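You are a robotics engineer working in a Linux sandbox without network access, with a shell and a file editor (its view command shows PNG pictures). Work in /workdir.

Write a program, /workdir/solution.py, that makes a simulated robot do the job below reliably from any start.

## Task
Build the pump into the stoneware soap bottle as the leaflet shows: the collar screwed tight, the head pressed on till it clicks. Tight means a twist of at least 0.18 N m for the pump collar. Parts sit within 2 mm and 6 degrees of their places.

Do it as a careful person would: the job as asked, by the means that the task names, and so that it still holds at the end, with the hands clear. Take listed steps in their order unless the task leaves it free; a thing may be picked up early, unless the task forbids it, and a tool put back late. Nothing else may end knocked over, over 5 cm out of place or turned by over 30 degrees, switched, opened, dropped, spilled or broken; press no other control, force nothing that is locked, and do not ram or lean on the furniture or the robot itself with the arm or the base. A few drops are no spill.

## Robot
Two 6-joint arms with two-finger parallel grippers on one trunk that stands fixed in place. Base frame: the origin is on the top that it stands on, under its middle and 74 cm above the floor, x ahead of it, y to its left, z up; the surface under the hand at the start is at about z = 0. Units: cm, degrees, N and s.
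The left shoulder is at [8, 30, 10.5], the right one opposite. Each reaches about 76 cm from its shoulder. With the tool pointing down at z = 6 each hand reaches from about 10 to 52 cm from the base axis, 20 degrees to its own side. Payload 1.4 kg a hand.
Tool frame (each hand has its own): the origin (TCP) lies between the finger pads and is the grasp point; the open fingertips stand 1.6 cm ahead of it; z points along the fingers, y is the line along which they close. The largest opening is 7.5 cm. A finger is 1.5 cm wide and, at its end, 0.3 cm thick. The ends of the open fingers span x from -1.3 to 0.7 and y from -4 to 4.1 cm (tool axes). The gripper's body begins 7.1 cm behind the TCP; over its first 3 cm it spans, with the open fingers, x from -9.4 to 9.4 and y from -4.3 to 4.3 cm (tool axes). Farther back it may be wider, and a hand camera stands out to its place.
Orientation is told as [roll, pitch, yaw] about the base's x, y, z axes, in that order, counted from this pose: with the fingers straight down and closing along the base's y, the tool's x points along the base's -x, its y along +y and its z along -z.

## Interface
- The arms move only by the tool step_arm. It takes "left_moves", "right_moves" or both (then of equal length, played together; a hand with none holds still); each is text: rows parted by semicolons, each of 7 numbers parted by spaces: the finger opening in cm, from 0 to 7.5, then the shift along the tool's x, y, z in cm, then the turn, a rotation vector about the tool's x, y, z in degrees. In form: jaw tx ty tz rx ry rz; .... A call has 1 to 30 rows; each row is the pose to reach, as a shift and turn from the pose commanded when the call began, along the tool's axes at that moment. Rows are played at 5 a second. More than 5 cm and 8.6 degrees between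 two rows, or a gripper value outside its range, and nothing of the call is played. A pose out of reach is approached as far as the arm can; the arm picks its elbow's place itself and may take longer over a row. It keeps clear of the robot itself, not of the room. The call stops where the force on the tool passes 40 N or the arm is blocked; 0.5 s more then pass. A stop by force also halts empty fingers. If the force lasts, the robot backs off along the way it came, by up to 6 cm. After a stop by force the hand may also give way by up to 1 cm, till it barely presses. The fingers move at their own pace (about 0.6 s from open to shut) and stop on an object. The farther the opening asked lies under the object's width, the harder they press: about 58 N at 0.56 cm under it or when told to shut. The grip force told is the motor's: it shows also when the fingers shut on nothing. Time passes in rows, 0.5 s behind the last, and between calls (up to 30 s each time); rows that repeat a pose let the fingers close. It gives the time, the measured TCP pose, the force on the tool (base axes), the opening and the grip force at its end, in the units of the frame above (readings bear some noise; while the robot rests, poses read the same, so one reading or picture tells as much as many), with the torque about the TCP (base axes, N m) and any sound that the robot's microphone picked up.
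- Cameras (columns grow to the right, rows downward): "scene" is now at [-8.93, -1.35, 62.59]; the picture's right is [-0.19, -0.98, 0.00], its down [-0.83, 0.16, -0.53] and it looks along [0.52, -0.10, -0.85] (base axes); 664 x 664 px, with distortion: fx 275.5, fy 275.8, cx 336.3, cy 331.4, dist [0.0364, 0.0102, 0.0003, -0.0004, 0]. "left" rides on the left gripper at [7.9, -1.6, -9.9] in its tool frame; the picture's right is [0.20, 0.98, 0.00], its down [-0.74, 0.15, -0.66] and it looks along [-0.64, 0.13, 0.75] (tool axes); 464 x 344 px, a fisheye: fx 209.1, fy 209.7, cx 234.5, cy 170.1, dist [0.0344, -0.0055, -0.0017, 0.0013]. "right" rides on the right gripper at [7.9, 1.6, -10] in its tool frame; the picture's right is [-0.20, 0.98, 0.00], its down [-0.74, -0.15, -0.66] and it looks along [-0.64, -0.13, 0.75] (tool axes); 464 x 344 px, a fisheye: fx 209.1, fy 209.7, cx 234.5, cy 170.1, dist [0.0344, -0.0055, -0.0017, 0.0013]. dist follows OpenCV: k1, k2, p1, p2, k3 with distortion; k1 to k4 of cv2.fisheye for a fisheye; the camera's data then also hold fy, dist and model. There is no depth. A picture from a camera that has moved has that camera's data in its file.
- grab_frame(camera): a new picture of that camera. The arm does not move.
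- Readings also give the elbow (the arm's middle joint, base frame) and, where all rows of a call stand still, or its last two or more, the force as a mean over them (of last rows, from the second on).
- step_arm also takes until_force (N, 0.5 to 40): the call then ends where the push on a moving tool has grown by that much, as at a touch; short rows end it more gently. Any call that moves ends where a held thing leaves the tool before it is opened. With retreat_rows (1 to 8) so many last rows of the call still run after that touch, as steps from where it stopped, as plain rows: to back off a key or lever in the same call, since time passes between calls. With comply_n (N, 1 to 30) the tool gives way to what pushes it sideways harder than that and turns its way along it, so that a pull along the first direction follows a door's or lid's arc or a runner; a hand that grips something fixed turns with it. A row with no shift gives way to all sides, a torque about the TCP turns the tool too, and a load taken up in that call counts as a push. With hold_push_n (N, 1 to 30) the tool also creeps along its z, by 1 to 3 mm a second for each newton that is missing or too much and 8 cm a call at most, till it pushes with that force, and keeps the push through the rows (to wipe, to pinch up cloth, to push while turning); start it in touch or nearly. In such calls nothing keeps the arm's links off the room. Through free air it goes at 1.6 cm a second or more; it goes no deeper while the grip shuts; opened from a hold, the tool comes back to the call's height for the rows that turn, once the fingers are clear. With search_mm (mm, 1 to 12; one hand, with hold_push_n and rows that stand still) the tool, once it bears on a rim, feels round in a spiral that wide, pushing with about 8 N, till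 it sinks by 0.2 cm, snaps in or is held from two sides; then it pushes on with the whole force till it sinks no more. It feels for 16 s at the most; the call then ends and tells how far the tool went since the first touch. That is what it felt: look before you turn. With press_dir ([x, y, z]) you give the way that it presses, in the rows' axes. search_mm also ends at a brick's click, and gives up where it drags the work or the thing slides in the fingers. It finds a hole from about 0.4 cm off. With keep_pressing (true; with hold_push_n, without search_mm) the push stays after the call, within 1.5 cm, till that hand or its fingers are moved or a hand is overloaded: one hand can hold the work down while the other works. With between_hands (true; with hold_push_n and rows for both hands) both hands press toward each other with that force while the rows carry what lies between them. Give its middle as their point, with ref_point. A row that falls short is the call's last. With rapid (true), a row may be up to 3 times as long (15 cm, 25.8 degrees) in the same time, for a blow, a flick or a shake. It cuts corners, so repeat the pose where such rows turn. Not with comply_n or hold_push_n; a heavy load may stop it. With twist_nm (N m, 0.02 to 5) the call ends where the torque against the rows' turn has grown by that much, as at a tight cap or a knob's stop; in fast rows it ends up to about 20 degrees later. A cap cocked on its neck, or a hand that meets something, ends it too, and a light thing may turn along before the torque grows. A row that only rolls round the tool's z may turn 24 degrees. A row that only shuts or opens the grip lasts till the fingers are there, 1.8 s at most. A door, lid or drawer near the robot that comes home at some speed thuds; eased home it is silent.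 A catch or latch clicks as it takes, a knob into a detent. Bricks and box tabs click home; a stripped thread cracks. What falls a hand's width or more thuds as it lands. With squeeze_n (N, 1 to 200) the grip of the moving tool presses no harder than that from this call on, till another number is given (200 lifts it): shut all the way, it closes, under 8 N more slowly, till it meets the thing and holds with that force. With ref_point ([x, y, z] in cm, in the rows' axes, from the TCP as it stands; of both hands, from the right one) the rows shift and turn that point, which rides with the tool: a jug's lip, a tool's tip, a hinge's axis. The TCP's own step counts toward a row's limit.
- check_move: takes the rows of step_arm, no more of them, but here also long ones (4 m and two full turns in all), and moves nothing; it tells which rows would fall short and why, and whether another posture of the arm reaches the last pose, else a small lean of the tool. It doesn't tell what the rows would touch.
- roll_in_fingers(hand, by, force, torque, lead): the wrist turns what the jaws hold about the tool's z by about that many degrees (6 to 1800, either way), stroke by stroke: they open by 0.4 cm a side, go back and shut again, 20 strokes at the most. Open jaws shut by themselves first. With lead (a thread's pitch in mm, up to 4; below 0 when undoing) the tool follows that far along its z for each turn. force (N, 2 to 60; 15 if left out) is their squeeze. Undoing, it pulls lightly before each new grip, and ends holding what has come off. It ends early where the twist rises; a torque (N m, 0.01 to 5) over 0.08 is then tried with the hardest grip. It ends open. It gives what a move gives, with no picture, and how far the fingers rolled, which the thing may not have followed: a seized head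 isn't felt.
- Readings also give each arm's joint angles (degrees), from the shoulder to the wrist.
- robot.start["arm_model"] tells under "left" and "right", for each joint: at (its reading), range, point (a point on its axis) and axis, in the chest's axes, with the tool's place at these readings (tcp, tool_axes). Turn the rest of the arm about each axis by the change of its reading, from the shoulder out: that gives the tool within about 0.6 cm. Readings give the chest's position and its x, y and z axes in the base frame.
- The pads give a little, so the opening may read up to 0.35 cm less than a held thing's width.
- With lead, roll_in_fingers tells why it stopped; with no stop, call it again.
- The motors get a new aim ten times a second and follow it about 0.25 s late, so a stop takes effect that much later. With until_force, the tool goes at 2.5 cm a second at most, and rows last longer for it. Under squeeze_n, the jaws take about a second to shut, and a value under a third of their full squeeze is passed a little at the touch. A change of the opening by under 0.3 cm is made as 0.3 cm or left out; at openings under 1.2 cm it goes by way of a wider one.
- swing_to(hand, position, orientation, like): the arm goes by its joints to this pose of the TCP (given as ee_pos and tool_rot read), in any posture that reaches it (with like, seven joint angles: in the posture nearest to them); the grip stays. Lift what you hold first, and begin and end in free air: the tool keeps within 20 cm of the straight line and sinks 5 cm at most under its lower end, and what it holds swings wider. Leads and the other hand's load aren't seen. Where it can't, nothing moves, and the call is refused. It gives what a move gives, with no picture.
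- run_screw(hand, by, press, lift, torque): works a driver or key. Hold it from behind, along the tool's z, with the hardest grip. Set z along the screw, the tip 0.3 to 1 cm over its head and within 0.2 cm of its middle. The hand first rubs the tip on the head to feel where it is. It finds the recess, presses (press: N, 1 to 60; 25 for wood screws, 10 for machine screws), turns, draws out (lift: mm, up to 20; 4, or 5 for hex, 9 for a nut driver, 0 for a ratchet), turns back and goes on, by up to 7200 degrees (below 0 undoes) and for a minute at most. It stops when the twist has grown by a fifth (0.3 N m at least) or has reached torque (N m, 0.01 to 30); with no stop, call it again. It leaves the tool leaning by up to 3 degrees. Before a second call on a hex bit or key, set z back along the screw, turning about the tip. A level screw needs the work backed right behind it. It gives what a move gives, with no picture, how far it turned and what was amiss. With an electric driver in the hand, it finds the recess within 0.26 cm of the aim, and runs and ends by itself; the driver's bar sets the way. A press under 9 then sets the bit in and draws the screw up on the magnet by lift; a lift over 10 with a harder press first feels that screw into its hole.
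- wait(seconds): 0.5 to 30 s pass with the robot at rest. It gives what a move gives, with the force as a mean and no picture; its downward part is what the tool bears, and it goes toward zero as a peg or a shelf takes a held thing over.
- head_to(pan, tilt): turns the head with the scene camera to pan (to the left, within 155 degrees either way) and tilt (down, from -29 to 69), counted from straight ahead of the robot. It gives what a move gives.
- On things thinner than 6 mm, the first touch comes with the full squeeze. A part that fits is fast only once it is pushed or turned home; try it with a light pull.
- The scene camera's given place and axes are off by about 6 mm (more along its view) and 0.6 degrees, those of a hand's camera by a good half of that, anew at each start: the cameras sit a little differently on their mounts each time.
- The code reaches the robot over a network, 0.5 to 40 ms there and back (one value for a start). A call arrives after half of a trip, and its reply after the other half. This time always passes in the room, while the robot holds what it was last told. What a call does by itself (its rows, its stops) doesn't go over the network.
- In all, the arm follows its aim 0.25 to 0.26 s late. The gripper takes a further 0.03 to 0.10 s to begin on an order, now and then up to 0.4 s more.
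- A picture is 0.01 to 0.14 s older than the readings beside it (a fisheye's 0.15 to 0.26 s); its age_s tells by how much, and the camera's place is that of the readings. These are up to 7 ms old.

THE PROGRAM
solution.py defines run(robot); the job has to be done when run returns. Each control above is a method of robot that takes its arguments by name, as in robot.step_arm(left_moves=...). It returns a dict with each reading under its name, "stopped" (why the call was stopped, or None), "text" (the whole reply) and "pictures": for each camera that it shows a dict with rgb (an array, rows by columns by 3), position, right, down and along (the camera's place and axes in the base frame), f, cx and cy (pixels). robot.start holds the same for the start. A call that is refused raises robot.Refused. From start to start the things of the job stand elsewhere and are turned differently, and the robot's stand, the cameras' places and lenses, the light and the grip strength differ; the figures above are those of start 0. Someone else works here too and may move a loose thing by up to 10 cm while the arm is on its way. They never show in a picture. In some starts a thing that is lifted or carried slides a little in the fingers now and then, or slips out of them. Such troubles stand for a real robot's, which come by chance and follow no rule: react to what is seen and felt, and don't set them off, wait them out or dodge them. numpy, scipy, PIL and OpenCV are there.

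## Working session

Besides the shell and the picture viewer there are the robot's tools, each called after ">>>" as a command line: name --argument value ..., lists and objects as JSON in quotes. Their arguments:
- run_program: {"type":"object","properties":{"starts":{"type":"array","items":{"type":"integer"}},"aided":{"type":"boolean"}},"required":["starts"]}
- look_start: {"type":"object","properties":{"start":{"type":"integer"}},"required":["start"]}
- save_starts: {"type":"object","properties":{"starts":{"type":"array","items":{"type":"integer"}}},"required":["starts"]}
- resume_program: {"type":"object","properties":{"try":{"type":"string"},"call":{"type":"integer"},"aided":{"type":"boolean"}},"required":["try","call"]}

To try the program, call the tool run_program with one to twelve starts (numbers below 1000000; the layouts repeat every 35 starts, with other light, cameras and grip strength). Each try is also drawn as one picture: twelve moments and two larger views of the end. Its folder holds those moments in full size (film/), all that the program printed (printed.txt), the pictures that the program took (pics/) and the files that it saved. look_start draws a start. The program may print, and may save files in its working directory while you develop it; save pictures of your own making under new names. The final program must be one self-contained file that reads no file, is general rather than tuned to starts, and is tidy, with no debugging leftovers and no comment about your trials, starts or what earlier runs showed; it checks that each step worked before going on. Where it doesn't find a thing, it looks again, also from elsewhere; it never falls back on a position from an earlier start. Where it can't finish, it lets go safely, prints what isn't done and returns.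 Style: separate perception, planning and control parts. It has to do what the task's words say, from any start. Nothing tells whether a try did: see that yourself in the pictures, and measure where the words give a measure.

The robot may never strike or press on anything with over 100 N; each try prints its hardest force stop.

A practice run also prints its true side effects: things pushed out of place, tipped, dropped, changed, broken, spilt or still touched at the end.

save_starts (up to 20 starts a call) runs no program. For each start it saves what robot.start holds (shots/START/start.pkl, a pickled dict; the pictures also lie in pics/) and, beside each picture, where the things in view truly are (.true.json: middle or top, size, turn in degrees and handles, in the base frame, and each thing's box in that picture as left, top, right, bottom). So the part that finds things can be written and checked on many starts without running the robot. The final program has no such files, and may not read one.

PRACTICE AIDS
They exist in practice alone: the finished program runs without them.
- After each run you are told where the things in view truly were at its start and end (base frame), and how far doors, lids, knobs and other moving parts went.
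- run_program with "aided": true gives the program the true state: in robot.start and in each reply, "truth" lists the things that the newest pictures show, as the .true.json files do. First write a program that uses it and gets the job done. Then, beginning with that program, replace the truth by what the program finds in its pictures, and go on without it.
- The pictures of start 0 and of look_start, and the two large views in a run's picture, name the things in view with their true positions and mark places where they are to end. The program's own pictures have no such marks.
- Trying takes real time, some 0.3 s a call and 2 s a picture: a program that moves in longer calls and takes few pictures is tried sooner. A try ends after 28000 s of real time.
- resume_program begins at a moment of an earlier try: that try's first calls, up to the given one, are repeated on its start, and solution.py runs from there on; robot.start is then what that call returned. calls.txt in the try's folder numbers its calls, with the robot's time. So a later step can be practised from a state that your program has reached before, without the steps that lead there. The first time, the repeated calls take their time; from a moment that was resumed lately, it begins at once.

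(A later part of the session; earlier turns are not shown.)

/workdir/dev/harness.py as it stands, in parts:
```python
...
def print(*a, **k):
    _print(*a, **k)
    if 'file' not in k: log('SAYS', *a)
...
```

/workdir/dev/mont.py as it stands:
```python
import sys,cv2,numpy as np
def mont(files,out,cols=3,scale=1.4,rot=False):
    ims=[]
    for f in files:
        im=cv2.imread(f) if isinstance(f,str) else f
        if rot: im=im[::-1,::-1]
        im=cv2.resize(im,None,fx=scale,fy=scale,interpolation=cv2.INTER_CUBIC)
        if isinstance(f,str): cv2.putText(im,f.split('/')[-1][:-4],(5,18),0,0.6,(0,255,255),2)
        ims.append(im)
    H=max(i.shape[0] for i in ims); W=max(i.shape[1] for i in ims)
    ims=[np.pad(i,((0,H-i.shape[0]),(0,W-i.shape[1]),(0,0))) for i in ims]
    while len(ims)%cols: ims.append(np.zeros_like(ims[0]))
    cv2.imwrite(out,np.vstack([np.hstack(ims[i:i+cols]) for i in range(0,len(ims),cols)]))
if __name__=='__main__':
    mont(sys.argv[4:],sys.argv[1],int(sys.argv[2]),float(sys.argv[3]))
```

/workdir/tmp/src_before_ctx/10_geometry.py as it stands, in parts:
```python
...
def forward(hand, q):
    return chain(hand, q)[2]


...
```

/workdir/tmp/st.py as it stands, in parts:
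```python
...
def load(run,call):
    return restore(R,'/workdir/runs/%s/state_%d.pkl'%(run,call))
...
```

```bash
cd /workdir; cat src/34_eyes.py; cat dev/harness.py
```

```text
CELL = 0.06


def facing_axes(picture, middle, up):
    """Two axes of a plane through middle that faces the camera, the first rising along up."""
    ray = unit(middle - picture.eye)
    across = unit(np.cross(ray, up))
    return np.array([np.cross(across, ray), across])


def facing_grid(picture, middle, up, half):
    """A square of points round middle, CELL apart, that faces the camera."""
    return middle + CELL * np.moveaxis(np.mgrid[-half:half + 1, -half:half + 1], 0, -1) @ facing_axes(picture, middle, up)


def stripes(picture, pixels):
    """How strongly a grid of pixels is striped along its rows."""
    shade = np.log(picture.sample(pixels).mean(-1) + 20)
    fine, coarse = (cv2.GaussianBlur(shade, (0, 0), 1.2, sigmaY=blur) for blur in (0.6, 1.2))
    return cv2.GaussianBlur(np.abs(fine - coarse), (0, 0), 1)


def changes(picture, pixels, earlier, steady):
    """How much a grid of pixels has changed since an earlier picture, which is matched to its steady cells."""
    def change(shift, cells):
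        offset = tone(picture.sample(pixels[cells])) - tone(earlier.sample(pixels[cells] + shift))
        return np.linalg.norm(offset - np.median(offset[steady[cells]], 0), axis=-1)

    shift = min(itertools.product(np.arange(-5, 5.1, 0.5), repeat=2),
                key=lambda shift: np.minimum(change(shift, np.s_[::2, ::2])[steady[::2, ::2]], 0.3).mean())
    return cv2.GaussianBlur(change(shift, np.s_[:]), (0, 0), 0.6, sigmaY=1.5)


def coil_shift(spring, slides, pictures, screens, unstaged=None):
    """How far a spring has slid along these two directions. Being shiny and airy, it has no clear outline:
    its silhouette is matched to where a picture is striped, or differs from the unstaged one without it."""
    middle, half = apply(spring.pose, SPRING.middle), 42
    shifts = np.mgrid[-0.9:0.91:0.03, -0.9:0.91:0.03].reshape(2, -1).T @ slides
    scores = -0.15 * (shifts ** 2).sum(1)
    for picture in pictures:
        points = facing_grid(picture, middle, spring.axis, half)
        pixels, beyond = picture.project(points), points + 3 * unit(points - picture.eye)
        silhouette, seen = spring.hides(picture.eye, beyond, 0), picture.sees(points)
        for screen in screens:
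            seen &= ~screen.hides(picture.eye, beyond, 0.12)

        def evidence(signs, known):
            core = signs[silhouette & known]
            return np.clip(np.log(signs / np.median(core) + 1e-3) + 0.7, -0.4, 0.4) * known if len(core) > 30 else 0 * signs

        votes = evidence(stripes(picture, pixels), seen)
        if unstaged and np.abs(difference(unstaged.pose, picture.pose)).max() < 1.5:
            known = seen & unstaged.sees(points + 60 * unit(points - picture.eye), 0.05)
            steady = known & ~spring.hides(picture.eye, beyond, 0.4)
            if steady[::2, ::2].sum() > 150 and known[silhouette].sum() > 0.6 * seen[silhouette].sum():
                votes = evidence(changes(picture, pixels, unstaged, steady), known)
        sums = cv2.filter2D(votes.astype(np.float32), -1, silhouette * CELL ** 2, borderType=cv2.BORDER_CONSTANT)
        scores += picture.sample(half + shifts @ facing_axes(picture, middle, spring.axis)[::-1].T / CELL, sums)
    return shifts[scores.argmax()]


class Eyes:
    """Takes pictures and pins each of them to the board, whose place defines the world."""

    # a held part's play in the fingers (cm and degrees, in the tool's axes), and the reaches of its fit
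    FIRM = [0.04, 0.03, 0.04], [0.7, 1, 0.5], (10, 3, 2, 2)
    LOOSE = [0.25, 0.03, 0.25], [1.5, 5, 1], (20, 5, 2, 2)

    def __init__(self, link):
        self.link, self.arms = link, link.arms
        self.room = None
        self.scene = None
        self.unstaged = None  # a picture of the bottle before a part was brought to it

    def find_board(self, picture):
        """The largest blue patch on the table, as a board with its long side facing the robot."""
        x, y = np.meshgrid(np.arange(5, 65, 0.25), np.arange(-45, 45, 0.25), indexing="ij")
        colours = picture.sample(picture.project(np.stack([x, y, np.full_like(x, BOARD_TOP)], -1)))
        blue = (blueness(colours) > 0.04) & (colours.max(-1) > 50)
        blue = cv2.morphologyEx(blue.astype(np.uint8), cv2.MORPH_OPEN, np.ones((9, 9)))
        count, labels, stats, _ = cv2.connectedComponentsWithStats(blue)
        if count < 2:
            return None
        patch = labels == 1 + stats[1:, cv2.CC_STAT_AREA].argmax()
        middle, size, turn = cv2.minAreaRect(np.column_stack([x[patch], y[patch]]).astype(np.float32))
        turn = wrap(2 * (turn + 90 * (size[0] > size[1]))) / 2
        board = Thing(BOARD, pose([*middle, 0], rot_z(turn)), spread([2, 2, 0], [0, 0, 5]))
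        fit([board], [picture], (10, 6, 4, 2, 2))
        board.cov = spread(0, 0)
        return board if board.support > 0.3 else None

    def look(self, camera):
        return self.develop(camera, self.link.call("grab_frame", camera=camera)["pictures"][camera])

    def develop(self, camera, data):
        picture = Picture(data)
        picture.camera = camera
        picture.bottles = [copy.copy(thing) for thing in self.room.things.values() if thing.kind is BOTTLE]
        arm = self.arms.get(camera)
        if arm:
            arm.true_to(None)
            picture.pose, picture.cov = arm.calibration.camera(arm.reading, arm.lag)
        elif self.scene is not None and np.allclose(self.scene[0], picture.pose, atol=0.05):
            picture.pose, picture.cov = self.scene[1], self.scene[2] + spread(0.02, 0.02)
        given, cov = picture.pose, picture.cov
        picture.screens = [each.standing for each in self.arms.values()]
        doubt = 3.6 * np.sqrt(4 * np.trace(cov[:3, :3]) + np.trace(cov[3:, 3:]))
        reaches = (30, 20, 10, 5, 3, 2) if doubt > 2.5 and arm else (10, 5, 3, 2) if doubt > 1.2 else (5, 2)
        board = self.room.board
        fit([board], [picture], reaches, self.room.obstacles())
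        if board.support * board.points < 20:
            picture.pose, picture.cov = given, cov
        elif arm:
            arm.calibration.learn_board(arm.reading, arm.lag, picture, given, cov)
            arm.update()
        else:
            self.scene = Picture(data).pose, picture.pose, picture.cov
        if arm:
            arm.true_to(picture.pose @ inverse(arm.calibration.mount))
        picture.screens = [each.standing for each in self.arms.values()]
        return picture

    def learn_fingers(self, picture):
        """Corrects the camera's seat on the hand by where the empty fingers show."""
        arm = self.arms[picture.camera]
        fingers = Thing(finger_pair(arm.gap), np.eye(4), spread(0.02, 0.2))
        view = copy.copy(picture)
        expected, cov = arm.calibration.mount, spread(0.25, 0.25)
        view.pose, view.cov, view.screens = expected, cov, []
        fit([fingers], [view], (8, 5, 3, 2))
        if fingers.support > 0.4:
            arm.calibration.learn_fingers(view, expected, cov)
            arm.update()

    def measure(self, things, pictures, reaches=(6, 3, 2, 2)):
        """Fits things to pictures, and takes over what that shows of where the hands are."""
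        fit(things, pictures, reaches, self.room.obstacles(things))
        self._true_hands(pictures)
        note("measured", things, pictures)

    def _true_hands(self, pictures):
        for picture in pictures:
            if picture.camera in self.arms:
                arm = self.arms[picture.camera]
                arm.true_to(picture.pose @ inverse(arm.calibration.mount))

    def measure_bottle(self, picture):
        """Measures where the bottle stands, also if it has been pushed a little; tells whether it was seen."""
        bottle, self.unstaged = self.room.things["bottle"], picture
        before = bottle.pose
        for doubt, reaches, enough in ((0.25, (12, 3, 2), 0.55), (1.0, (30, 8, 3, 2), 0.35)):
            self.measure(self.assembly(doubt), [picture], reaches)
            if bottle.support > enough:
                return True
            bottle.pose = before
        return False

    def measure_built(self, part, pictures, sink, tilt, across=0.05):
        """Measures how a part sits in the bottle; tells whether it was seen there."""
        shown = self.assembly()
        part.cov = spread([across, across, sink], [tilt, tilt, 5 * (part.kind is HEAD)])
        self.measure(shown, pictures, (10, 4, 2, 2))
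        if part.support > 0.3:
            part.home = part.seat
        return part.support > 0.3

    def assembly(self, doubt=0.12):
        """The bottle and the built parts that show, set up for a fit."""
        things, built = self.room.things, self.room.built
        bottle = things["bottle"]
        if not self.room.steadied:
            bottle.pose = pose([*bottle.position[:2], self.room.floor(bottle.position)])
        bottle.cov = spread([doubt, doubt, 0.01], np.array([0.1, 0.1, 0]) * (5 if self.room.steadied else 1))
        shown, covers = [bottle], {"gasket": "barrel", "barrel": "collar", "ball": "barrel", "spring": "barrel"}
        for name in built[1:]:
            part = things[name]
            if covers.get(name) not in built:
                part.seat, part.cov = part.home, part.play
                shown.append(part)
        return shown

    @staticmethod
    def _seat_in(fingers, held, grip, seat, tip, shift, turn):
        """Sets a held part up for a fit: centred between the fingers, tipped so far about their
        closing line, and with this much play."""
        seat = shifted(seat, [0, -apply(seat, grip)[1], 0])
        held.carrier, held.seat = fingers, turned(seat, rot_y(tip), apply(seat, grip))
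        lever = np.hstack([np.eye(6, 3), twists_about(np.eye(3), apply(held.pose, [grip]), held.position)])
        lever = lever @ np.kron(np.eye(2), fingers.pose[:3, :3])
        held.cov = lever @ spread(shift, turn) @ lever.T

    def sight(self, arm, pictures, unsure=False):
        """Measures a held part against the fingers and the bottle. A part that has slid or tipped
        in the fingers is found by further, wider fits."""
        held, own = arm.held, next(picture for picture in pictures if picture.camera == arm.hand)
        for picture in pictures:
            picture.screens = [self.arms[OTHER[arm.hand]].standing]
        fingers = Thing(finger_pair(arm.gap), arm.tool, spread(0.03, 0.1))
        fingers.ride(own)
        bodies = [*pictures, *[self.room.things[name] for name in self.room.built], fingers, held]
        before, best = [(body.seat, body.cov) for body in bodies], None
        trials = [(0, self.LOOSE, 0), (0, self.FIRM, 0.08)] if unsure else [(0, self.FIRM, 0), (0, self.LOOSE, 0.08)]
        outlined = held.kind not in (BALL, SPRING)
        if unsure and len(pictures) > 1 and held.kind is not BARREL:
            trials += [(tip, self.LOOSE, 0.1) for tip in (20, -20, 40, -40, 60, -60)]
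        for tip, (shift, turn, reaches), margin in trials:
            for body, (seat, cov) in zip(bodies, before):
                body.seat, body.cov = seat, cov
            self._seat_in(fingers, held, arm.pinch.point, held.seat, tip, shift, turn)
            things = [*self.assembly(), fingers] + [held] * outlined
            fit(things, sorted(pictures, key=lambda picture: picture is own), reaches, self.room.obstacles(things))
            support = things[-1].support
            if best is None or support - margin > best[0]:
                best = support - 0.1 * bool(tip), support, things[0].support, [(body.seat, body.cov) for body in bodies]
            if support > 0.6 or not outlined:
                break
        _, held.support, things[0].support, fitted = best
        for body, (seat, cov) in zip(bodies, fitted):
            body.seat, body.cov = seat, cov
        if held.kind is SPRING and len(pictures) > 1:
            barrel, slides = self.room.things["barrel"], fingers.pose[:3, 0:3:2].T
            if barrel.distance(apply(held.pose, SPRING.shell)).min() > 0.95:
                held.pose = shifted(held.pose, coil_shift(held, slides, pictures, [fingers, barrel], self.unstaged))
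        held.carrier, tool = arm, fingers.pose
        self._true_hands(pictures)
        arm.true_to(tool)
        note("measured", [thing for thing in things if thing not in (fingers, held)] + [held], pictures)


import pickle, time, traceback, os, io
np.set_printoptions(precision=2, suppress=True, linewidth=220)
NAMES = {'bottle': 'stoneware bottle', 'gasket': 'neck gasket', 'barrel': 'pump barrel', 'ball': 'valve ball', 'spring': 'pump spring',
         'piston': 'pump piston', 'collar': 'pump collar', 'head': 'pump head'}
KINDS = {k.name: k for k in (BOTTLE, GASKET, BARREL, BALL, SPRING, PISTON, COLLAR, HEAD)}
class Dev:
    truth = {}; shots = []; calls = 0; tag = None; t0 = time.time(); time = 0; worker = job = None; pictures = []; trace = []; fits = []; reply = None
_log = open('log.txt', 'w')
def log(*a): print('[%d %.0fs]' % (Dev.calls, Dev.time), *a, file=_log, flush=True)
_call = Link.call
def call(self, name, **kw):
    r = _call(self, name, **kw)
    if r is None: log('REFUSED', name, {k: v for k, v in kw.items() if 'moves' not in k}); return r
    Dev.calls += 1; Dev.time = r.get('time_s', Dev.time); Dev.reply = r
    for t in r.get('truth', []): Dev.truth[t['name']] = dict(t, call=Dev.calls)
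    odd = [l for l in r['text'].split('\n') if l and not l.startswith(('time_s', 'left', 'right', 'chest', 'head pan')) or 'reach' in l]
    if name != 'grab_frame':
        if r['stopped'] or odd: log('NOTE', name, r['stopped'], odd)
        Dev.trace.append((Dev.calls, name, {h: (a.command, a.reading, a.force, a.moment, a.gap) for h, a in self.arms.items()}))
    return r
Link.call = call
_develop = Eyes.develop
def develop(self, camera, data):
    p = _develop(self, camera, data)
    p.index = len(Dev.shots); Dev.pictures = Dev.pictures[-30:] + [p]
    Dev.shots.append(dict(camera=camera, data={k: v for k, v in data.items() if k != 'rgb'}, png=cv2.imencode('.png', data['rgb'][..., ::-1])[1], pose=p.pose, cov=p.cov, tag=Dev.tag, call=Dev.calls,
        arms={h: dict(base=a.base, angles=a.angles, gap=a.gap, reading=a.reading, lag=a.lag, mount=a.calibration.mount, held=a.held and a.held.kind.name, grasp=a.held and a.held.seat) for h, a in self.arms.items()},
        truth=dict(Dev.truth), board=self.room.board.pose, things={n: t.pose for n, t in self.room.things.items()}, built=list(self.room.built), support=self.room.board.support * self.room.board.points))
    return p
Eyes.develop = develop
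def dump():
    pickle.dump(Dev.shots, open('shots.pkl', 'wb')); pickle.dump(dict(trace=Dev.trace, fits=Dev.fits), open('trace.pkl', 'wb'))
    log('real %.0f s cpu %.0f s, %d calls, %d pictures' % (time.time() - Dev.t0, time.process_time(), Dev.calls, len(Dev.shots)))
def to_world(room):
    B = Dev.truth['blue work board']
    return room.board.pose @ inverse(pose([*B['centre'][:2], 0], rot_z(B['yaw'] + 90)))
def true_centre(room, name): return apply(to_world(room), Dev.truth[NAMES[name]]['centre'])
def rel(name):
    """true centre of a part relative to the bottle's foot"""
    if NAMES[name] not in Dev.truth: return ''
    T, B = Dev.truth[NAMES[name]], Dev.truth[NAMES['bottle']]
    return 'TRUE %s origin %s tilt %s yaw %s (call %d) bottle %s tilt %s yaw %s' % (name, np.array(T['centre']) - B['centre'] + [0, 0, 5.2 - KINDS[name].middle[2]], T['tilt'], T['yaw'], T.get('call', 0), B['centre'], B['tilt'], B['yaw'])
def err(t):
    W = Dev.worker
    if NAMES.get(t.kind.name) not in Dev.truth or 'blue work board' not in Dev.truth: return ''
    T = Dev.truth[NAMES[t.kind.name]]
    return 'err %s%s' % (apply(t.pose, t.kind.middle) - true_centre(Dev.job.room, t.kind.name), ' T%.0f' % T['tilt'] if T['tilt'] > 1 else '')
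def note(what, *a):
    if what == 'measured':
        things, pictures = a
        Dev.fits.append(dict(things=[(t.kind.name, t.pose, t.cov) for t in things], pictures=[(p.index, p.pose) for p in pictures]))
        log('  measured #%d pics' % (len(Dev.fits) - 1), [p.index for p in pictures], *['| %s %.2f/%d t%.1f %s' % (t.kind.name, t.support, t.points, angle_between(t.axis, UP), err(t)) for t in things])
    elif what in ('before grip', 'gripped', 'lifted'):
        step, arm, tool = a
        log(what, step.name, 'pad off', apply(arm.tool, PAD) - apply(tool, PAD), 'gap', arm.gap, 'q', arm.angles.round(0), 'lag', arm.lag)
    elif what == 'gate':
        step, arm, goal, off = a
        log(what, step.name, 'off', off, 'turn', difference(arm.tool, goal)[3:], 'gap', arm.gap, rel(step.name))
    elif what in ('dipped', 'stroke'):
        step, arm, *rest = a
        log(what, step.name, np.array(rest), 'lag', arm.lag, rel(step.name))
    elif what == 'way':
        step, way = a
        log('WAY', step.name, 'cost %.1f' % way.cost, way.hand, 'spare' if way.pinch is step.spare else step.pinches.index(way.pinch), 'lean %.0f' % angle_between(way.hold[:3, 2], -UP), 'open', way.opening, 'cpu %.0f' % time.process_time())
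    elif what == 'found':
        name, m = a
        log('found', name, *(['NONE'] if m.pose is None else ['fit %.2f at' % m.fit, m.pose[:3, 3], 't%.0f' % angle_between(m.pose[:3, 2], UP), err(Thing(KINDS[name], m.pose))]))
    elif what == 'rival':
        name, m, t = a
        log('  rival', name, 'score %.2f fit %.2f t%.0f -> t%.0f support %.2f' % (m.score, m.fit, angle_between(m.pose[:3, 2], UP), angle_between(t.axis, UP), t.support))
    elif what == 'seat':
        log('SEAT', a[0].name, np.array(a[1:]), rel(a[0].name))
    elif what == 'inside':
        log('inside', a[0].name, 'pic', len(Dev.shots) - 1, np.array(a[1:]), rel(a[0].name))
    elif what == 'tighten':
        turn, twist, other, arm, holder, start = a
        log('  tighten turn %.1f twist %.3f holder %.3f' % (turn, twist, other), 'read %.1f' % -difference(arm.tool, start)[5], 'F', arm.force, holder.force, 'M', arm.moment, holder.moment)
    elif what == 'tightening':
        log('TIGHTENING', a[0], a[1][:3, 3], a[1][:3, 2])
    else: log(what, *[round(x, 2) if isinstance(x, float) else x for x in a])
_print = print
def print(*a, **k):
    _print(*a, **k)
    if 'file' not in k: log('SAYS', *a)
_build = Job.build
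def build(self, step):
    Dev.tag = step.name; Dev.worker = self.worker; checkpoint(step.name); _build(self, step)
Job.build = build
_screw = Screwer.screw
def screw(self, step):
    Dev.tag = 'screw'; checkpoint('screw'); _screw(self, step)
Screwer.screw = screw
_tighten = Screwer.tighten
def tighten(self, step):
    Dev.tag = 'tighten'; checkpoint('tighten'); return _tighten(self, step)
Screwer.tighten = tighten
_survey = Job.survey
def survey(self, arm):
    tag, Dev.tag = Dev.tag, 'survey'; r = _survey(self, arm); Dev.tag = tag; return r
Job.survey = survey
def run(robot):
    try:
        if robot.start.get('time_s', 0) > 1:
            job = restore(robot, RESUME)
            try:
                for step in STEPS:
                    if step.name in job.to_do: job.build(step)
            except Trouble as trouble: print(trouble)
            job.clear_away(); print('to do', job.to_do)
        else:
            for t in robot.start.get('truth', []): Dev.truth[t['name']] = dict(t, call=0)
            Dev.job = Job(robot); Dev.job.run()
    except Exception:
        log(traceback.format_exc()); _print(traceback.format_exc()[-700:])
    finally:
        for n in KINDS: log('END', rel(n))
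        dump()
SHARED = STEPS + [p for s in STEPS for p in (*s.pinches, s.spare)] + [BODY_PINCH]
class _P(pickle.Pickler):
    def persistent_id(s, o):
        if o is Dev.job.link.robot: return 'robot'
        if isinstance(o, (Step, Pinch)) and o in SHARED: return 'shared:%d' % SHARED.index(o)
        if isinstance(o, Backdrop): return 'none'
        if isinstance(o, Kind) and o.name in KINDS: return 'kind:' + o.name
        if isinstance(o, type) or callable(o) and hasattr(o, '__code__'):
            if globals().get(o.__name__) is o: return 'global:' + o.__name__
def checkpoint(name):
    f = io.BytesIO(); _P(f).dump((Dev.job, Dev.truth, Dev.calls, Dev.time)); open('state_%d.pkl' % Dev.calls, 'wb').write(f.getvalue()); log('CHECKPOINT', name, Dev.calls)
def restore(robot, path):
    class U(pickle.Unpickler):
        def persistent_load(s, i): return robot if i == 'robot' else None if i == 'none' else SHARED[int(i[7:])] if i.startswith('shared:') else KINDS[i[5:]] if i.startswith('kind:') else globals()[i[7:]]
    Dev.job, Dev.truth, Dev.calls, Dev.time = U(open(path, 'rb')).load(); Dev.worker = Dev.job.worker; Dev.job.finder.latest = {}
    log('restored', Dev.time, robot.start.get('time_s'))
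    return Dev.job
```

```bash
cd /workdir; cat src/31_kinds.py; grep -n "gate\|SEAT\|askew\|NOTE" runs/025_start14/log.txt | head -12 | cut -c1-260; ls runs/025_start14/ runs/025_start14/pics | head -40; cat tmp/v1.py
```

```text
def soft(value, width):
    """0 well below zero, 1 well above it."""
    return 0.5 + 0.5 * np.tanh(value / width)


def blueness(rgb):
    return np.log((rgb[..., 2] + 8) / (rgb[..., 0] + 8))


def any_borders(inner, outer):
    return 1.0


def board_borders(inner, outer):
    return (soft(blueness(inner) + 0.03, 0.06) * soft(-0.08 - blueness(outer), 0.06)
            * soft(blueness(inner) - blueness(outer) - 0.25, 0.08)
            * soft(np.minimum(inner.max(-1), outer.max(-1)) - 50, 10))


def black_borders(inner, outer):
    return soft(outer.max(-1) / (inner.max(-1) + 10) - 1.35, 0.15) * soft(120 - inner.max(-1), 15)


def white_borders(inner, outer):
    return soft(0.3 - np.abs(blueness(inner) + 0.05), 0.05) * soft(inner.max(-1) - 30, 12)


def blue_borders(inner, outer):
    return soft(blueness(inner) - 0.45, 0.1) * soft(blueness(inner) - blueness(outer) - 0.15, 0.08)


def brass_borders(inner, outer):
    return soft(-0.1 - blueness(inner), 0.1) * soft(blueness(outer) - blueness(inner), 0.15)


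def wood_borders(inner, outer):
    return soft(-0.25 - blueness(inner), 0.08) * soft(blueness(outer) - blueness(inner) - 0.2, 0.1)


class Kind:
    """What is known of a thing: its solids, and how its edges look."""

    def __init__(self, name, solids, borders, contrast=0.5, opaque=True):
        self.name, self.solids, self.borders, self.contrast, self.opaque = name, solids, borders, contrast, opaque
        self.shell = np.vstack([solid.shell() for solid in solids])
        self.middle = (self.shell.min(0) + self.shell.max(0)) / 2
        self.radius = np.linalg.norm(self.shell - self.middle, axis=1).max() + 0.1


def tube(start, end, radius):
    """A closed cylinder between two points."""
    start, end = np.array(start, float), np.array(end, float)
    length = np.linalg.norm(end - start)
    return Lathe([(0, 0), (radius, 0), (radius, length), (0, length)], pose(start, rot_between(UP, end - start)))


BOARD = Kind("board", [Slab()], board_borders, 0.2)
BOTTLE = Kind("bottle", [Lathe([(0, 0), (2.75, 0), (2.9, 0.15), (2.9, 8.0), (2.77, 8.45), (2.3, 8.76), (1.47, 8.82),
                                (1.47, 10.35), (1.42, 10.4), (1.14, 10.4), (1.14, 6), (0, 6)], creases=[9])],
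              white_borders)
GASKET = Kind("gasket", [Lathe([(1.1, 0), (1.41, 0), (1.46, 0.05), (1.46, 0.22), (1.41, 0.27), (1.1, 0.27)])],
              black_borders)
BARREL = Kind("barrel", [Lathe([(0, 0), (0.3, 0), (0.3, 5.12), (1.07, 5.81), (1.07, 9.7), (1.455, 9.7), (1.455, 10),
                                (1.065, 10), (1.065, 10.79), (0.82, 10.79), (0.82, 7.1), (0, 7.1)], creases=[9])],
              white_borders, 0.3)
BALL = Kind("ball", [Lathe([(0.6 * np.sin(a), -0.6 * np.cos(a)) for a in np.linspace(0, np.pi, 13)])], any_borders)
SPRING = Kind("spring", [tube([0, 0, 0], [0, 0, 2.2], 0.72)], any_borders, opaque=False)
PISTON = Kind("piston", [Lathe([(0, 0), (0.7, 0), (0.745, 0.05), (0.745, 0.9), (0.7, 0.96), (0.49, 0.96), (0.49, 3.54),
                                (0.45, 3.58), (0, 3.58)])], blue_borders)
COLLAR = Kind("collar", [Lathe([(1.57, 0), (1.88, 0), (1.88, 2.56), (1.83, 2.61), (1.27, 2.61), (1.27, 2.93),
                                (0.56, 2.93), (0.56, 2.3), (1.57, 2.3)], creases=[6])], brass_borders)
HEAD = Kind("head", [Lathe([(0.52, 0), (0.85, 0), (0.85, 0.96), (1.16, 0.96), (1.28, 1.08), (1.28, 2.02), (1.1, 2.2),
                            (0, 2.2), (0, 0.95), (0.52, 0.95)]),
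                     tube([1.1, 0, 1.63], [3.75, 0, 1.63], 0.32), tube([3.65, 0, 1.66], [4.2, 0, 1.25], 0.32)],
            brass_borders)


def finger_pair(gap):
    return Kind("fingers", [loft(*[(z, x0, x1, side * (y0 + gap / 2), side * (y1 + gap / 2))
                                   for z, x0, x1, y0, y1 in sections])
                            for side in (1, -1) for sections in (FINGER_TIP, FINGER_ROOT)], black_borders, 0.3)


def peg(radius, height):
    return Kind("peg", [tube([0, 0, 0], [0, 0, height], radius)], wood_borders)


BLOCK = Kind("block", [loft((0, -2, 2, -2, 2), (3.6, -2, 2, -2, 2))], wood_borders)
PEG_SEATS = {GASKET: (-5.5, 7.5, 2.12), BALL: (-6.0, -8.0, 2.95)}  # on the board, as are the fixtures' places
FIXTURES = [(BLOCK, (6, 13)), (peg(1.12, 0.9), PEG_SEATS[GASKET][:2]), (peg(0.6, 1.15), PEG_SEATS[BALL][:2]),
            (peg(0.42, 0.82), (-4.5, 14)), (peg(0.42, 0.6), (5.5, -14))]
23:[63 115s] gate gasket off [ 0.02  0.04 -0.1 ] turn [0.25 0.2  0.  ] gap 2.88 TRUE gasket origin [ 0.    0.   11.57] tilt 1 yaw 155.0 (call 63) bottle [41.0, 12.0, 6.4] tilt 0 yaw 63.0
25:[67 117s] gate gasket off [-0.06  0.   -0.05] turn [-0.38 -0.3  -0.  ] gap 2.88 TRUE gasket origin [ 0.    0.   10.77] tilt 1 yaw 155.0 (call 67) bottle [41.0, 12.0, 6.4] tilt 0 yaw 63.0
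28:[75 124s] askew 0.45
41:[125 218s] askew None
53:[188 339s] askew None
61:[219 401s] askew None
68:[250 454s] askew None
77:[281 513s] askew None
85:[314 577s] askew None
94:[344 661s] askew None
103:[374 715s] askew None
112:[404 766s] askew None
runs/025_start14/:
calls.txt
film
film.png
log.txt
pics
printed.txt
shots.pkl
solution.py
state_37.pkl
trace.pkl

runs/025_start14/pics:
000_left.json
000_left.png
000_right.json
000_right.png
000_scene.json
000_scene.png
003_scene.json
003_scene.png
005_scene.json
005_scene.png
007_left.json
007_left.png
009_left.json
009_left.png
010_right.json
010_right.png
013_right.json
013_right.png
014_scene.json
014_scene.png
015_scene.json
015_scene.png
017_left.json
017_left.png
018_scene.json
018_scene.png
020_left.json
import sys; sys.path.insert(0,'/workdir/dev')
from core import *
ims=fitview(sys.argv[1],[int(k) for k in sys.argv[3:]],half=float(sys.argv[2]),px=420)
cv2.imwrite('tmp/o.png',mont(ims,4) if 0 else np.vstack([np.hstack((ims+[ims[0]*0]*3)[i:i+4] if len(ims)>2 else ims) for i in range(0,len(ims),4)]))
```

```bash
cd /workdir; cat > tmp/t1.py <<'E'
import sys; sys.path.insert(0,'/workdir/dev')
from core import *
import pickle
run=sys.argv[1]
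T=pickle.load(open('runs/%s/trace.pkl'%run,'rb'))['trace']
for c,name,d in T:
    if int(sys.argv[2])<=c<=int(sys.argv[3]):
        h=sys.argv[4]
        cmd,rd,f,m,gap=d[h]
        print(c,name,'cmd',forward(h,cmd)[:3,3].round(2),'read',forward(h,rd)[:3,3].round(2),'F',f,'gap',gap)
E
python3 tmp/t1.py 025_start14 58 72 left; cat dev/core.py | head -60; python3 tmp/v1.py 025_start14 3 5 6
```

```text
60 step_arm cmd [40.82 11.99 14.8 ] read [40.77 11.99 14.18] F [ 2.7 -0.4  0.6] gap 2.88
61 wait cmd [40.82 11.99 14.8 ] read [40.79 11.98 14.19] F [ 2.5 -0.6  1.6] gap 2.88
64 step_arm cmd [40.59 11.57 13.9 ] read [40.67 11.92 13.36] F [ 2.4 -1.2  2.1] gap 2.88
65 wait cmd [40.59 11.57 13.9 ] read [40.71 11.88 13.36] F [ 1.5 -1.7  1. ] gap 2.88
68 step_arm cmd [40.59 11.57 13.9 ] read [40.7  11.87 13.36] F [ 2.5 -1.3 -0.5] gap 3.9
69 step_arm cmd [40.59 11.54 16.58] read [40.71 11.87 16.85] F [-2.3  1.  -2.5] gap 3.9
70 wait cmd [40.59 11.54 16.58] read [40.68 11.87 16.82] F [-1.8  2.  -1.9] gap 3.9
import glob,pickle,sys,time,os
for f in sorted(glob.glob('/workdir/src/*.py')): exec(compile(open(f).read(),f,'exec'))
np.set_printoptions(precision=2,suppress=True,linewidth=200)
sys.path.insert(0,'/workdir/dev')
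from mont import mont
from scipy.spatial.transform import Rotation as _Rot
def old_frames(path):
    L=pickle.load(open(path,'rb'));out=[];T={}
    for n,kw,d in L:
        for t in d.get('truth',[]): T[t['name']]=t
        if n=='grab_frame':
            h=kw['camera'];p=Picture(d['pictures'][h]);p.hand=h;p.truth=dict(T);p.tag=d.get('tag');s=d['state']
            p.qs={a:backward(a,pose(s[a+'_ee_pos'],_Rot.from_euler('xyz',s[a+'_tool_rot'],degrees=True).as_matrix()@TOOL_DOWN)) for a in SIDE}
            p.lags={a:backward(a,pose(*d['cmd'][a]))-p.qs[a] for a in SIDE};p.gaps={a:s[a+'_finger_gap'] for a in SIDE}
            out.append(p)
    return out
def true_board(T):
    B=T['blue work board'];return Thing(BOARD,pose([*B['centre'][:2],0],rot_z(B['yaw']+90)),spread(0,0))
def dots(im,uv,s,col=(0,255,0),r=10):
    for u in uv:
        if np.abs(u).max()<5000: cv2.circle(im,tuple(np.round(((u+.5)*s-.5)*16).astype(int)),r,col,-1,cv2.LINE_AA,4)
def big(p,s,gamma=1.): return cv2.resize((255*(p.rgb[...,::-1]/255)**gamma).astype(np.uint8),None,fx=s,fy=s,interpolation=cv2.INTER_CUBIC)
def rect(p,tgt,half,px=400,up=(0,0,1.),plane=None,gamma=1.):
    d=unit(np.array(tgt)-p.eye)
    if plane is None: r=unit(np.cross(d,up));u=np.cross(r,d)
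    else: r,u=map(np.array,plane)
    s=(np.arange(px)+.5)/px*2-1
    uv=p.project(tgt+half*(s[None,:,None]*r-s[:,None,None]*u)).astype(np.float32)
    im=cv2.remap((255*(p.rgb[...,::-1]/255)**gamma).astype(np.uint8),uv[...,0],uv[...,1],cv2.INTER_CUBIC)
    n=np.cross(r,u)
    def to(X):
        v=X-p.eye;Y=p.eye+v*(((tgt-p.eye)@n)/(v@n))[:,None]-tgt
        return (np.stack([Y@r,-Y@u],1)/half+1)/2*px-.5
    return im,to
NAMES = {'bottle': 'stoneware bottle', 'gasket': 'neck gasket', 'barrel': 'pump barrel', 'ball': 'valve ball', 'spring': 'pump spring',
         'piston': 'pump piston', 'collar': 'pump collar', 'head': 'pump head'}
KINDS = {k.name: k for k in (BOTTLE, GASKET, BARREL, BALL, SPRING, PISTON, COLLAR, HEAD)}
def rundir(r):
    return r if '/' in str(r) else sorted(glob.glob('/workdir/runs/%s'%r) or glob.glob('/workdir/runs/%s*'%r))[-1]
def shots(run,want=None):
    out=[]
    for i,s in enumerate(pickle.load(open(rundir(run)+'/shots.pkl','rb'))):
        if want and not want(i,s): continue
        d=dict(s['data'],rgb=cv2.imdecode(s['png'],1)[...,::-1]);p=Picture(d);p.raw=d;p.given=p.pose;p.pose,p.cov=s['pose'],s['cov'];p.s=s;p.camera=s['camera'];p.tag=s['tag'];p.index=i
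        p.screens=[Figure(h,a['base'],a['angles'],a['gap']) for h,a in s['arms'].items()]
        if p.camera!='scene': p.tool=p.pose@inverse(s['arms'][p.camera]['mount'])
        p.board=Thing(BOARD,s['board'],spread(0,0));p.truth=s['truth'];out.append(p)
    return out
def to_world(p):
    B=p.truth['blue work board'];return p.board.pose@inverse(pose([*B['centre'][:2],0],rot_z(B['yaw']+90)))
def true_centre(p,name): return apply(to_world(p),p.truth[NAMES[name]]['centre'])
def edges_drawn(p,things,s=2,reach=2,gamma=.9):
    im=big(p,s,gamma)
    for t in things:
        X,N=t.outline(p,[o for o in things if o is not t and o.kind.opaque]);off,cl=find_edges(p,t.kind,X,N,reach);uv=p.project(X);ok=(abs(off)<.9)&(cl>.3)
        dots(im,uv[ok],s,(0,255,0),16);dots(im,uv[~ok&(cl>.3)],s,(0,0,255),16);dots(im,uv[cl<=.3],s,(0,255,255),12)
    return im
def label(im,t): cv2.putText(im,str(t),(4,16),0,.55,(0,0,0),4);return cv2.putText(im,str(t),(4,16),0,.55,(0,255,255),1)
class FakeLink:
    def __init__(s,p):
```

View /workdir/tmp/o.png

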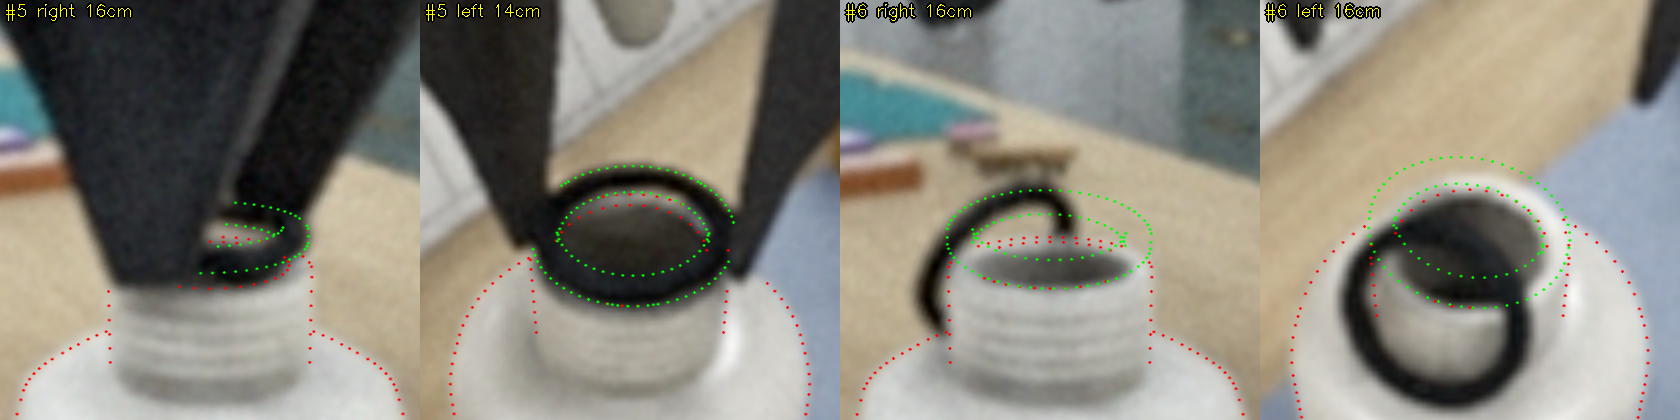

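```bash
cd /workdir; cp solution.py tmp/solution_dev_025.py; cat > solution.py <<'E'
def show(robot, tag):
    r = robot.grab_frame(camera="right")
    T = {t['name']: t for t in r['truth']}
    g, b = T['neck gasket'], T['stoneware bottle']
    print(tag, r['time_s'], [round(x - y, 2) for x, y in zip(g['centre'], b['centre'])], g['tilt'], r['left_finger_gap'])
def run(robot):
    show(robot, 'start')
    r = robot.step_arm(left_moves=";".join(["3.92 0 0 0 0 0 0"] * 4), squeeze_n=200)
    print(r['text'][-200:])
    show(robot, 'opened')
    robot.wait(seconds=1)
    show(robot, 'later')
E
```

```text
(no output)
```

>>> resume_program --try "025_start14" --call 67 --aided true

```text
start 14: the program crashed; ended at 118 s after 1 calls; force stops 0; side effects: pump gasket is still touched; picture: runs/026_start14/film.png
truly, at the start (base frame, cm): stoneware bottle middle [41.0, 12.0, 6.4], turned 63.0 degrees; neck gasket middle [28.2, 15.5, 2.3], turned -93.0 degrees; pump barrel middle [40.8, -4.2, 2.2], turned -149.0 degrees; pump spring middle [20.1, 0.3, 2.3], turned -94.0 degrees; pump piston middle [28.1, 7.2, 3.0], turned -170.0 degrees; pump collar middle [45.1, -6.7, 2.7], turned -72.0 degrees; pump head middle [20.7, -11.2, 2.3], turned -35.0 degrees; blue work board middle [33.3, 7.8, 2.4], turned -93.0 degrees; soap pump leaflet middle [64.7, 0.9, 13.3], turned -85.0 degrees; salts carton middle [54.5, 65.5, 1.0], turned -175.0 degrees
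truly, at the end (base frame, cm): stoneware bottle middle [41.0, 12.0, 6.4], turned 63.0 degrees; neck gasket middle [41.0, 12.0, 12.1], turned 155.0 degrees; pump barrel middle [40.8, -4.2, 2.2], turned -149.0 degrees; valve ball middle [26.9, 0.0, 2.9], turned -93.0 degrees; pump spring middle [20.1, 0.3, 2.3], turned -94.0 degrees; pump piston middle [28.1, 7.2, 3.0], turned -170.0 degrees; pump collar middle [45.1, -6.7, 2.7], turned -72.0 degrees; pump head middle [20.7, -11.2, 2.3], turned -35.0 degrees; blue work board middle [33.3, 7.8, 2.4], turned -93.0 degrees; soap pump leaflet middle [64.7, 0.9, 13.3], turned -85.0 degrees
Traceback (most recent call last):
  File "solution.py", line 7, in run
    show(robot, 'start')
    ~~~~^^^^^^^^^^^^^^^^
  File "solution.py", line 5, in show
    print(tag, r['time_s'], [round(x - y, 2) for x, y in zip(g['centre'], b['centre'])], g['tilt'], r['left_finger_gap'])
               ~^^^^^^^^^^
KeyError: 'time_s'
```

```bash
cd /workdir; sed -i "s/print(tag, r\['time_s'\], /print(tag, /; s/, r\['left_finger_gap'\])/)/" solution.py
```

```text
(no output)
```

>>> resume_program --try "025_start14" --call 67 --aided true

```text
start 14: the program ran to its end; ended at 121 s after 5 calls; force stops 0; side effects: none; picture: runs/027_start14/film.png
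truly, at the start (base frame, cm): stoneware bottle middle [41.0, 12.0, 6.4], turned 63.0 degrees; neck gasket middle [28.2, 15.5, 2.3], turned -93.0 degrees; pump barrel middle [40.8, -4.2, 2.2], turned -149.0 degrees; pump spring middle [20.1, 0.3, 2.3], turned -94.0 degrees; pump piston middle [28.1, 7.2, 3.0], turned -170.0 degrees; pump collar middle [45.1, -6.7, 2.7], turned -72.0 degrees; pump head middle [20.7, -11.2, 2.3], turned -35.0 degrees; blue work board middle [33.3, 7.8, 2.4], turned -93.0 degrees; soap pump leaflet middle [64.7, 0.9, 13.3], turned -85.0 degrees; salts carton middle [54.5, 65.5, 1.0], turned -175.0 degrees
truly, at the end (base frame, cm): stoneware bottle middle [41.0, 12.0, 6.4], turned 63.0 degrees; neck gasket middle [41.1, 12.3, 11.8], turned 139.0 degrees; pump barrel middle [40.8, -4.2, 2.2], turned -149.0 degrees; valve ball middle [26.9, 0.0, 2.9], turned -93.0 degrees; pump spring middle [20.1, 0.3, 2.3], turned -94.0 degrees; pump piston middle [28.1, 7.2, 3.0], turned -170.0 degrees; pump collar middle [45.1, -6.7, 2.7], turned -72.0 degrees; pump head middle [20.7, -11.2, 2.3], turned -35.0 degrees; blue work board middle [33.3, 7.8, 2.4], turned -93.0 degrees; soap pump leaflet middle [64.7, 0.9, 13.3], turned -85.0 degrees
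start [0.0, 0.0, 5.7] 1
19, 36.3]
left joints allow a turn about the tool's z of: [80.0, -160.0]
chest position: [0.01, -0.0, 10.5]
chest axes: [[1.0, 0.0, 0.0], [0.0, 1.0, 0.0], [0.0, 0.0, 1.0]]
head pan, tilt: [-7.7, 50.0]
opened [0.1, 0.3, 5.4] 0
later [0.1, 0.3, 5.4] 0
```

```bash
cd /workdir; cat > solution.py <<'E'
def show(robot, tag):
    r = robot.grab_frame(camera="right")
    T = {t['name']: t for t in r['truth']}
    g, b = T['neck gasket'], T['stoneware bottle']
    print(tag, [round(x - y, 2) for x, y in zip(g['centre'], b['centre'])], g['tilt'], g['yaw'])
def run(robot):
    r = robot.step_arm(left_moves=";".join(["3.92 0 0 0 0 0 0"] * 4))
    print(r['time_s'], r['left_finger_gap'], r['left_grasp_force'])
    show(robot, 'opened')
E
```

```text
(no output)
```

>>> resume_program --try "025_start14" --call 67 --aided true

```text
start 14: the program ran to its end; ended at 119 s after 2 calls; force stops 0; side effects: none; picture: runs/028_start14/film.png
truly, at the start (base frame, cm): stoneware bottle middle [41.0, 12.0, 6.4], turned 63.0 degrees; neck gasket middle [28.2, 15.5, 2.3], turned -93.0 degrees; pump barrel middle [40.8, -4.2, 2.2], turned -149.0 degrees; pump spring middle [20.1, 0.3, 2.3], turned -94.0 degrees; pump piston middle [28.1, 7.2, 3.0], turned -170.0 degrees; pump collar middle [45.1, -6.7, 2.7], turned -72.0 degrees; pump head middle [20.7, -11.2, 2.3], turned -35.0 degrees; blue work board middle [33.3, 7.8, 2.4], turned -93.0 degrees; soap pump leaflet middle [64.7, 0.9, 13.3], turned -85.0 degrees; salts carton middle [54.5, 65.5, 1.0], turned -175.0 degrees
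truly, at the end (base frame, cm): stoneware bottle middle [41.0, 12.0, 6.4], turned 63.0 degrees; neck gasket middle [41.1, 12.3, 11.8], turned 139.0 degrees; pump barrel middle [40.8, -4.2, 2.2], turned -149.0 degrees; valve ball middle [26.9, 0.0, 2.9], turned -93.0 degrees; pump spring middle [20.1, 0.3, 2.3], turned -94.0 degrees; pump piston middle [28.1, 7.2, 3.0], turned -170.0 degrees; pump collar middle [45.1, -6.7, 2.7], turned -72.0 degrees; pump head middle [20.7, -11.2, 2.3], turned -35.0 degrees; blue work board middle [33.3, 7.8, 2.4], turned -93.0 degrees; soap pump leaflet middle [64.7, 0.9, 13.3], turned -85.0 degrees
119.0 3.9 0.1
opened [0.1, 0.3, 5.4] 0 139.0
```

```bash
cd /workdir; cat > solution.py <<'E'
def show(robot, tag):
    r = robot.grab_frame(camera="right")
    robot.grab_frame(camera="left")
    T = {t['name']: t for t in r['truth']}
    g, b = T['neck gasket'], T['stoneware bottle']
    print(tag, [round(x - y, 2) for x, y in zip(g['centre'], b['centre'])], g['tilt'], g['yaw'])
def run(robot):
    show(robot, 'opened')
    for i in range(4):
        r = robot.step_arm(left_moves=";".join(["3.92 0 0 -0.4 0 0 0"] * 2))
        show(robot, 'up')
E
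```

```text
(no output)
```

>>> resume_program --try "025_start14" --call 68 --aided true

```text
start 14: the program ran to its end; ended at 124 s after 14 calls; force stops 0; side effects: none; picture: runs/029_start14/film.png
truly, at the start (base frame, cm): stoneware bottle middle [41.0, 12.0, 6.4], turned 63.0 degrees; neck gasket middle [28.2, 15.5, 2.3], turned -93.0 degrees; pump barrel middle [40.8, -4.2, 2.2], turned -149.0 degrees; pump spring middle [20.1, 0.3, 2.3], turned -94.0 degrees; pump piston middle [28.1, 7.2, 3.0], turned -170.0 degrees; pump collar middle [45.1, -6.7, 2.7], turned -72.0 degrees; pump head middle [20.7, -11.2, 2.3], turned -35.0 degrees; blue work board middle [33.3, 7.8, 2.4], turned -93.0 degrees; soap pump leaflet middle [64.7, 0.9, 13.3], turned -85.0 degrees; salts carton middle [54.5, 65.5, 1.0], turned -175.0 degrees
truly, at the end (base frame, cm): stoneware bottle middle [41.0, 12.0, 6.4], turned 63.0 degrees; neck gasket middle [40.7, 13.2, 11.4], turned 91.0 degrees; pump barrel middle [40.8, -4.2, 2.2], turned -149.0 degrees; valve ball middle [26.9, 0.0, 2.9], turned -93.0 degrees; pump spring middle [20.1, 0.3, 2.3], turned -94.0 degrees; pump piston middle [28.1, 7.2, 3.0], turned -170.0 degrees; pump collar middle [45.1, -6.7, 2.7], turned -72.0 degrees; pump head middle [20.7, -11.2, 2.3], turned -35.0 degrees; blue work board middle [33.3, 7.8, 2.4], turned -93.0 degrees; soap pump leaflet middle [64.7, 0.9, 13.3], turned -85.0 degrees
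opened [-0.3, 1.2, 5.0] 64 91.0
up [-0.3, 1.2, 5.0] 64 91.0
up [-0.3, 1.2, 5.0] 64 91.0
up [-0.3, 1.2, 5.0] 64 91.0
up [-0.3, 1.2, 5.0] 64 91.0
```

```bash
cd /workdir; for d in runs/02[2-5]_start*; do a=$(grep "gate gasket" $d/log.txt | head -3 | tail -1 | sed 's/.*gap/gap/; s/(call.*//; s/TRUE gasket origin//'); b=$(grep "SEAT gasket" $d/log.txt | head -1 | sed 's/.*TRUE gasket origin//; s/(call.*//'); w=$(grep "WAY gasket" $d/log.txt | head -1| sed 's/.*cost//; s/open.*//'); echo "${d#runs/} $w | $a -> $b"; done
```

```text
022_start19  0.2 left 0 lean 15  |  -> 
023_start22  0.2 left 0 lean 15  | gap 2.9  [ 0.    0.   10.66] tilt 1 yaw -118.0  ->  [ 0.    0.   10.46] tilt 0 yaw -118.0 
023_start33  0.2 left 0 lean 15  | gap 2.83  [ 0.1  -0.1  10.77] tilt 1 yaw -44.0  ->  [ 0.1  -0.1  10.46] tilt 0 yaw -44.0 
024_start16  0.3 right 0 lean 23  | gap 2.93  [ 0.1   0.1  10.77] tilt 1 yaw -92.0  ->  [ 0.1   0.1  10.46] tilt 0 yaw -92.0 
024_start18  0.2 right 0 lean 15  | gap 2.91  [ 0.2   0.   10.77] tilt 0 yaw -130.0  ->  [ 0.    0.   10.46] tilt 0 yaw -130.0 
024_start21  0.2 right 0 lean 15  | gap 2.94  [ 0.1   0.1  10.66] tilt 1 yaw -120.0  ->  [ 0.1   0.1  10.46] tilt 0 yaw -120.0 
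024_start23  0.2 left 0 lean 15  | gap 2.89  [ 0.1   0.   10.77] tilt 1 yaw -173.0  ->  [ 0.1   0.   10.46] tilt 0 yaw -173.0 
024_start24  0.3 left 0 lean 15  | gap 2.9  [ 0.1  -0.2  10.66] tilt 2 yaw 0.0  ->  [ 0.1  -0.2  10.46] tilt 0 yaw 0.0 
024_start33  0.2 left 0 lean 15  | gap 2.83  [ 0.1   0.   10.77] tilt 1 yaw 16.0  ->  [ 0.1   0.   10.46] tilt 0 yaw 16.0 
024_start34  0.2 right 0 lean 23  | gap 2.83  [ 0.2   0.   10.77] tilt 0 yaw 151.0  ->  [ 0.   -0.1  10.46] tilt 0 yaw 152.0 
024_start48  0.2 left 0 lean 15  | gap 2.85  [ 0.    0.   10.66] tilt 1 yaw 165.0  ->  [ 0.    0.   10.46] tilt 0 yaw 165.0 
024_start54  0.2 left 0 lean 15  | gap 2.88  [ 0.   -0.1  10.77] tilt 1 yaw -160.0  ->  [ 0.   -0.1  10.46] tilt 0 yaw -161.0 
024_start66  0.2 right 0 lean 15  | gap 2.94  [ 0.1   0.   10.66] tilt 1 yaw 120.0  ->  [ 0.1   0.   10.46] tilt 0 yaw 120.0 
025_start1  0.2 left 0 lean 15  | gap 2.83  [ 0.    0.1  10.77] tilt 1 yaw -44.0  ->  [ 0.    0.   10.46] tilt 0 yaw -44.0 
025_start10  0.2 right 0 lean 15  | gap 2.93  [ 0.   -0.1  10.66] tilt 1 yaw -60.0  ->  [ 0.    0.   10.46] tilt 0 yaw -60.0 
025_start11  0.2 right 0 lean 15  | gap 2.92  [ 0.1  -0.1  10.86] tilt 0 yaw 146.0  ->  [ 0.1  -0.1  10.46] tilt 0 yaw 146.0 
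025_start14  0.2 left 0 lean 15  | gap 2.88  [ 0.    0.   10.77] tilt 1 yaw 155.0  -> 
025_start17  0.3 right 0 lean 23  | gap 2.83  [ 0.    0.   10.86] tilt 1 yaw -135.0  ->  [ 0.    0.   10.46] tilt 0 yaw -135.0 
025_start26  0.2 left 0 lean 23  | gap 2.84  [ 0.   -0.1  10.77] tilt 1 yaw -106.0  ->  [ 0.   -0.1  10.46] tilt 0 yaw -106.0 
025_start27  0.2 right 0 lean 15  | gap 2.85  [ 0.1  -0.2  10.77] tilt 1 yaw -167.0  ->  [-0.1   0.   10.46] tilt 0 yaw -168.0 
025_start28  0.2 left 0 lean 15  | gap 2.84  [ 0.    0.   10.86] tilt 2 yaw -134.0  ->  [ 0.   -0.1  10.46] tilt 0 yaw -134.0 
025_start4  0.2 left 0 lean 23  | gap 2.9  [ 0.    0.1  10.96] tilt 2 yaw -144.0  ->  [ 0.    0.1  10.46] tilt 0 yaw -144.0 
025_start5  0.2 left 0 lean 15  | gap 2.81  [ 0.   -0.1  10.66] tilt 1 yaw -32.0  ->  [ 0.   -0.1  10.46] tilt 0 yaw -32.0 
025_start6  0.3 left 0 lean 23  | gap 2.83  [-0.1  -0.2  10.66] tilt 1 yaw -75.0  ->  [-0.1   0.   10.46] tilt 0 yaw -75.0 
025_start9  0.2 right 0 lean 15  | gap 2.93  [ 0.    0.   10.77] tilt 1 yaw 133.0  ->  [ 0.    0.   10.46] tilt 0 yaw 133.0 
```

```bash
cd /workdir; cat > solution.py <<'E'
def show(robot, tag):
    r = robot.grab_frame(camera="right")
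    robot.grab_frame(camera="left")
    T = {t['name']: t for t in r['truth']}
    g, b = T['neck gasket'], T['stoneware bottle']
    print(tag, [round(x - y, 2) for x, y in zip(g['centre'], b['centre'])], g['tilt'], g['yaw'])
def run(robot):
    for jaw in (2.93, 3.24, 3.55, 3.9):
        r = robot.step_arm(left_moves=";".join(["%.2f 0 0 0 0 0 0" % jaw] * 2))
        show(robot, 'open %.2f gap %.2f f %.1f' % (jaw, r['left_finger_gap'], r['left_grasp_force']))
E
```

```text
(no output)
```

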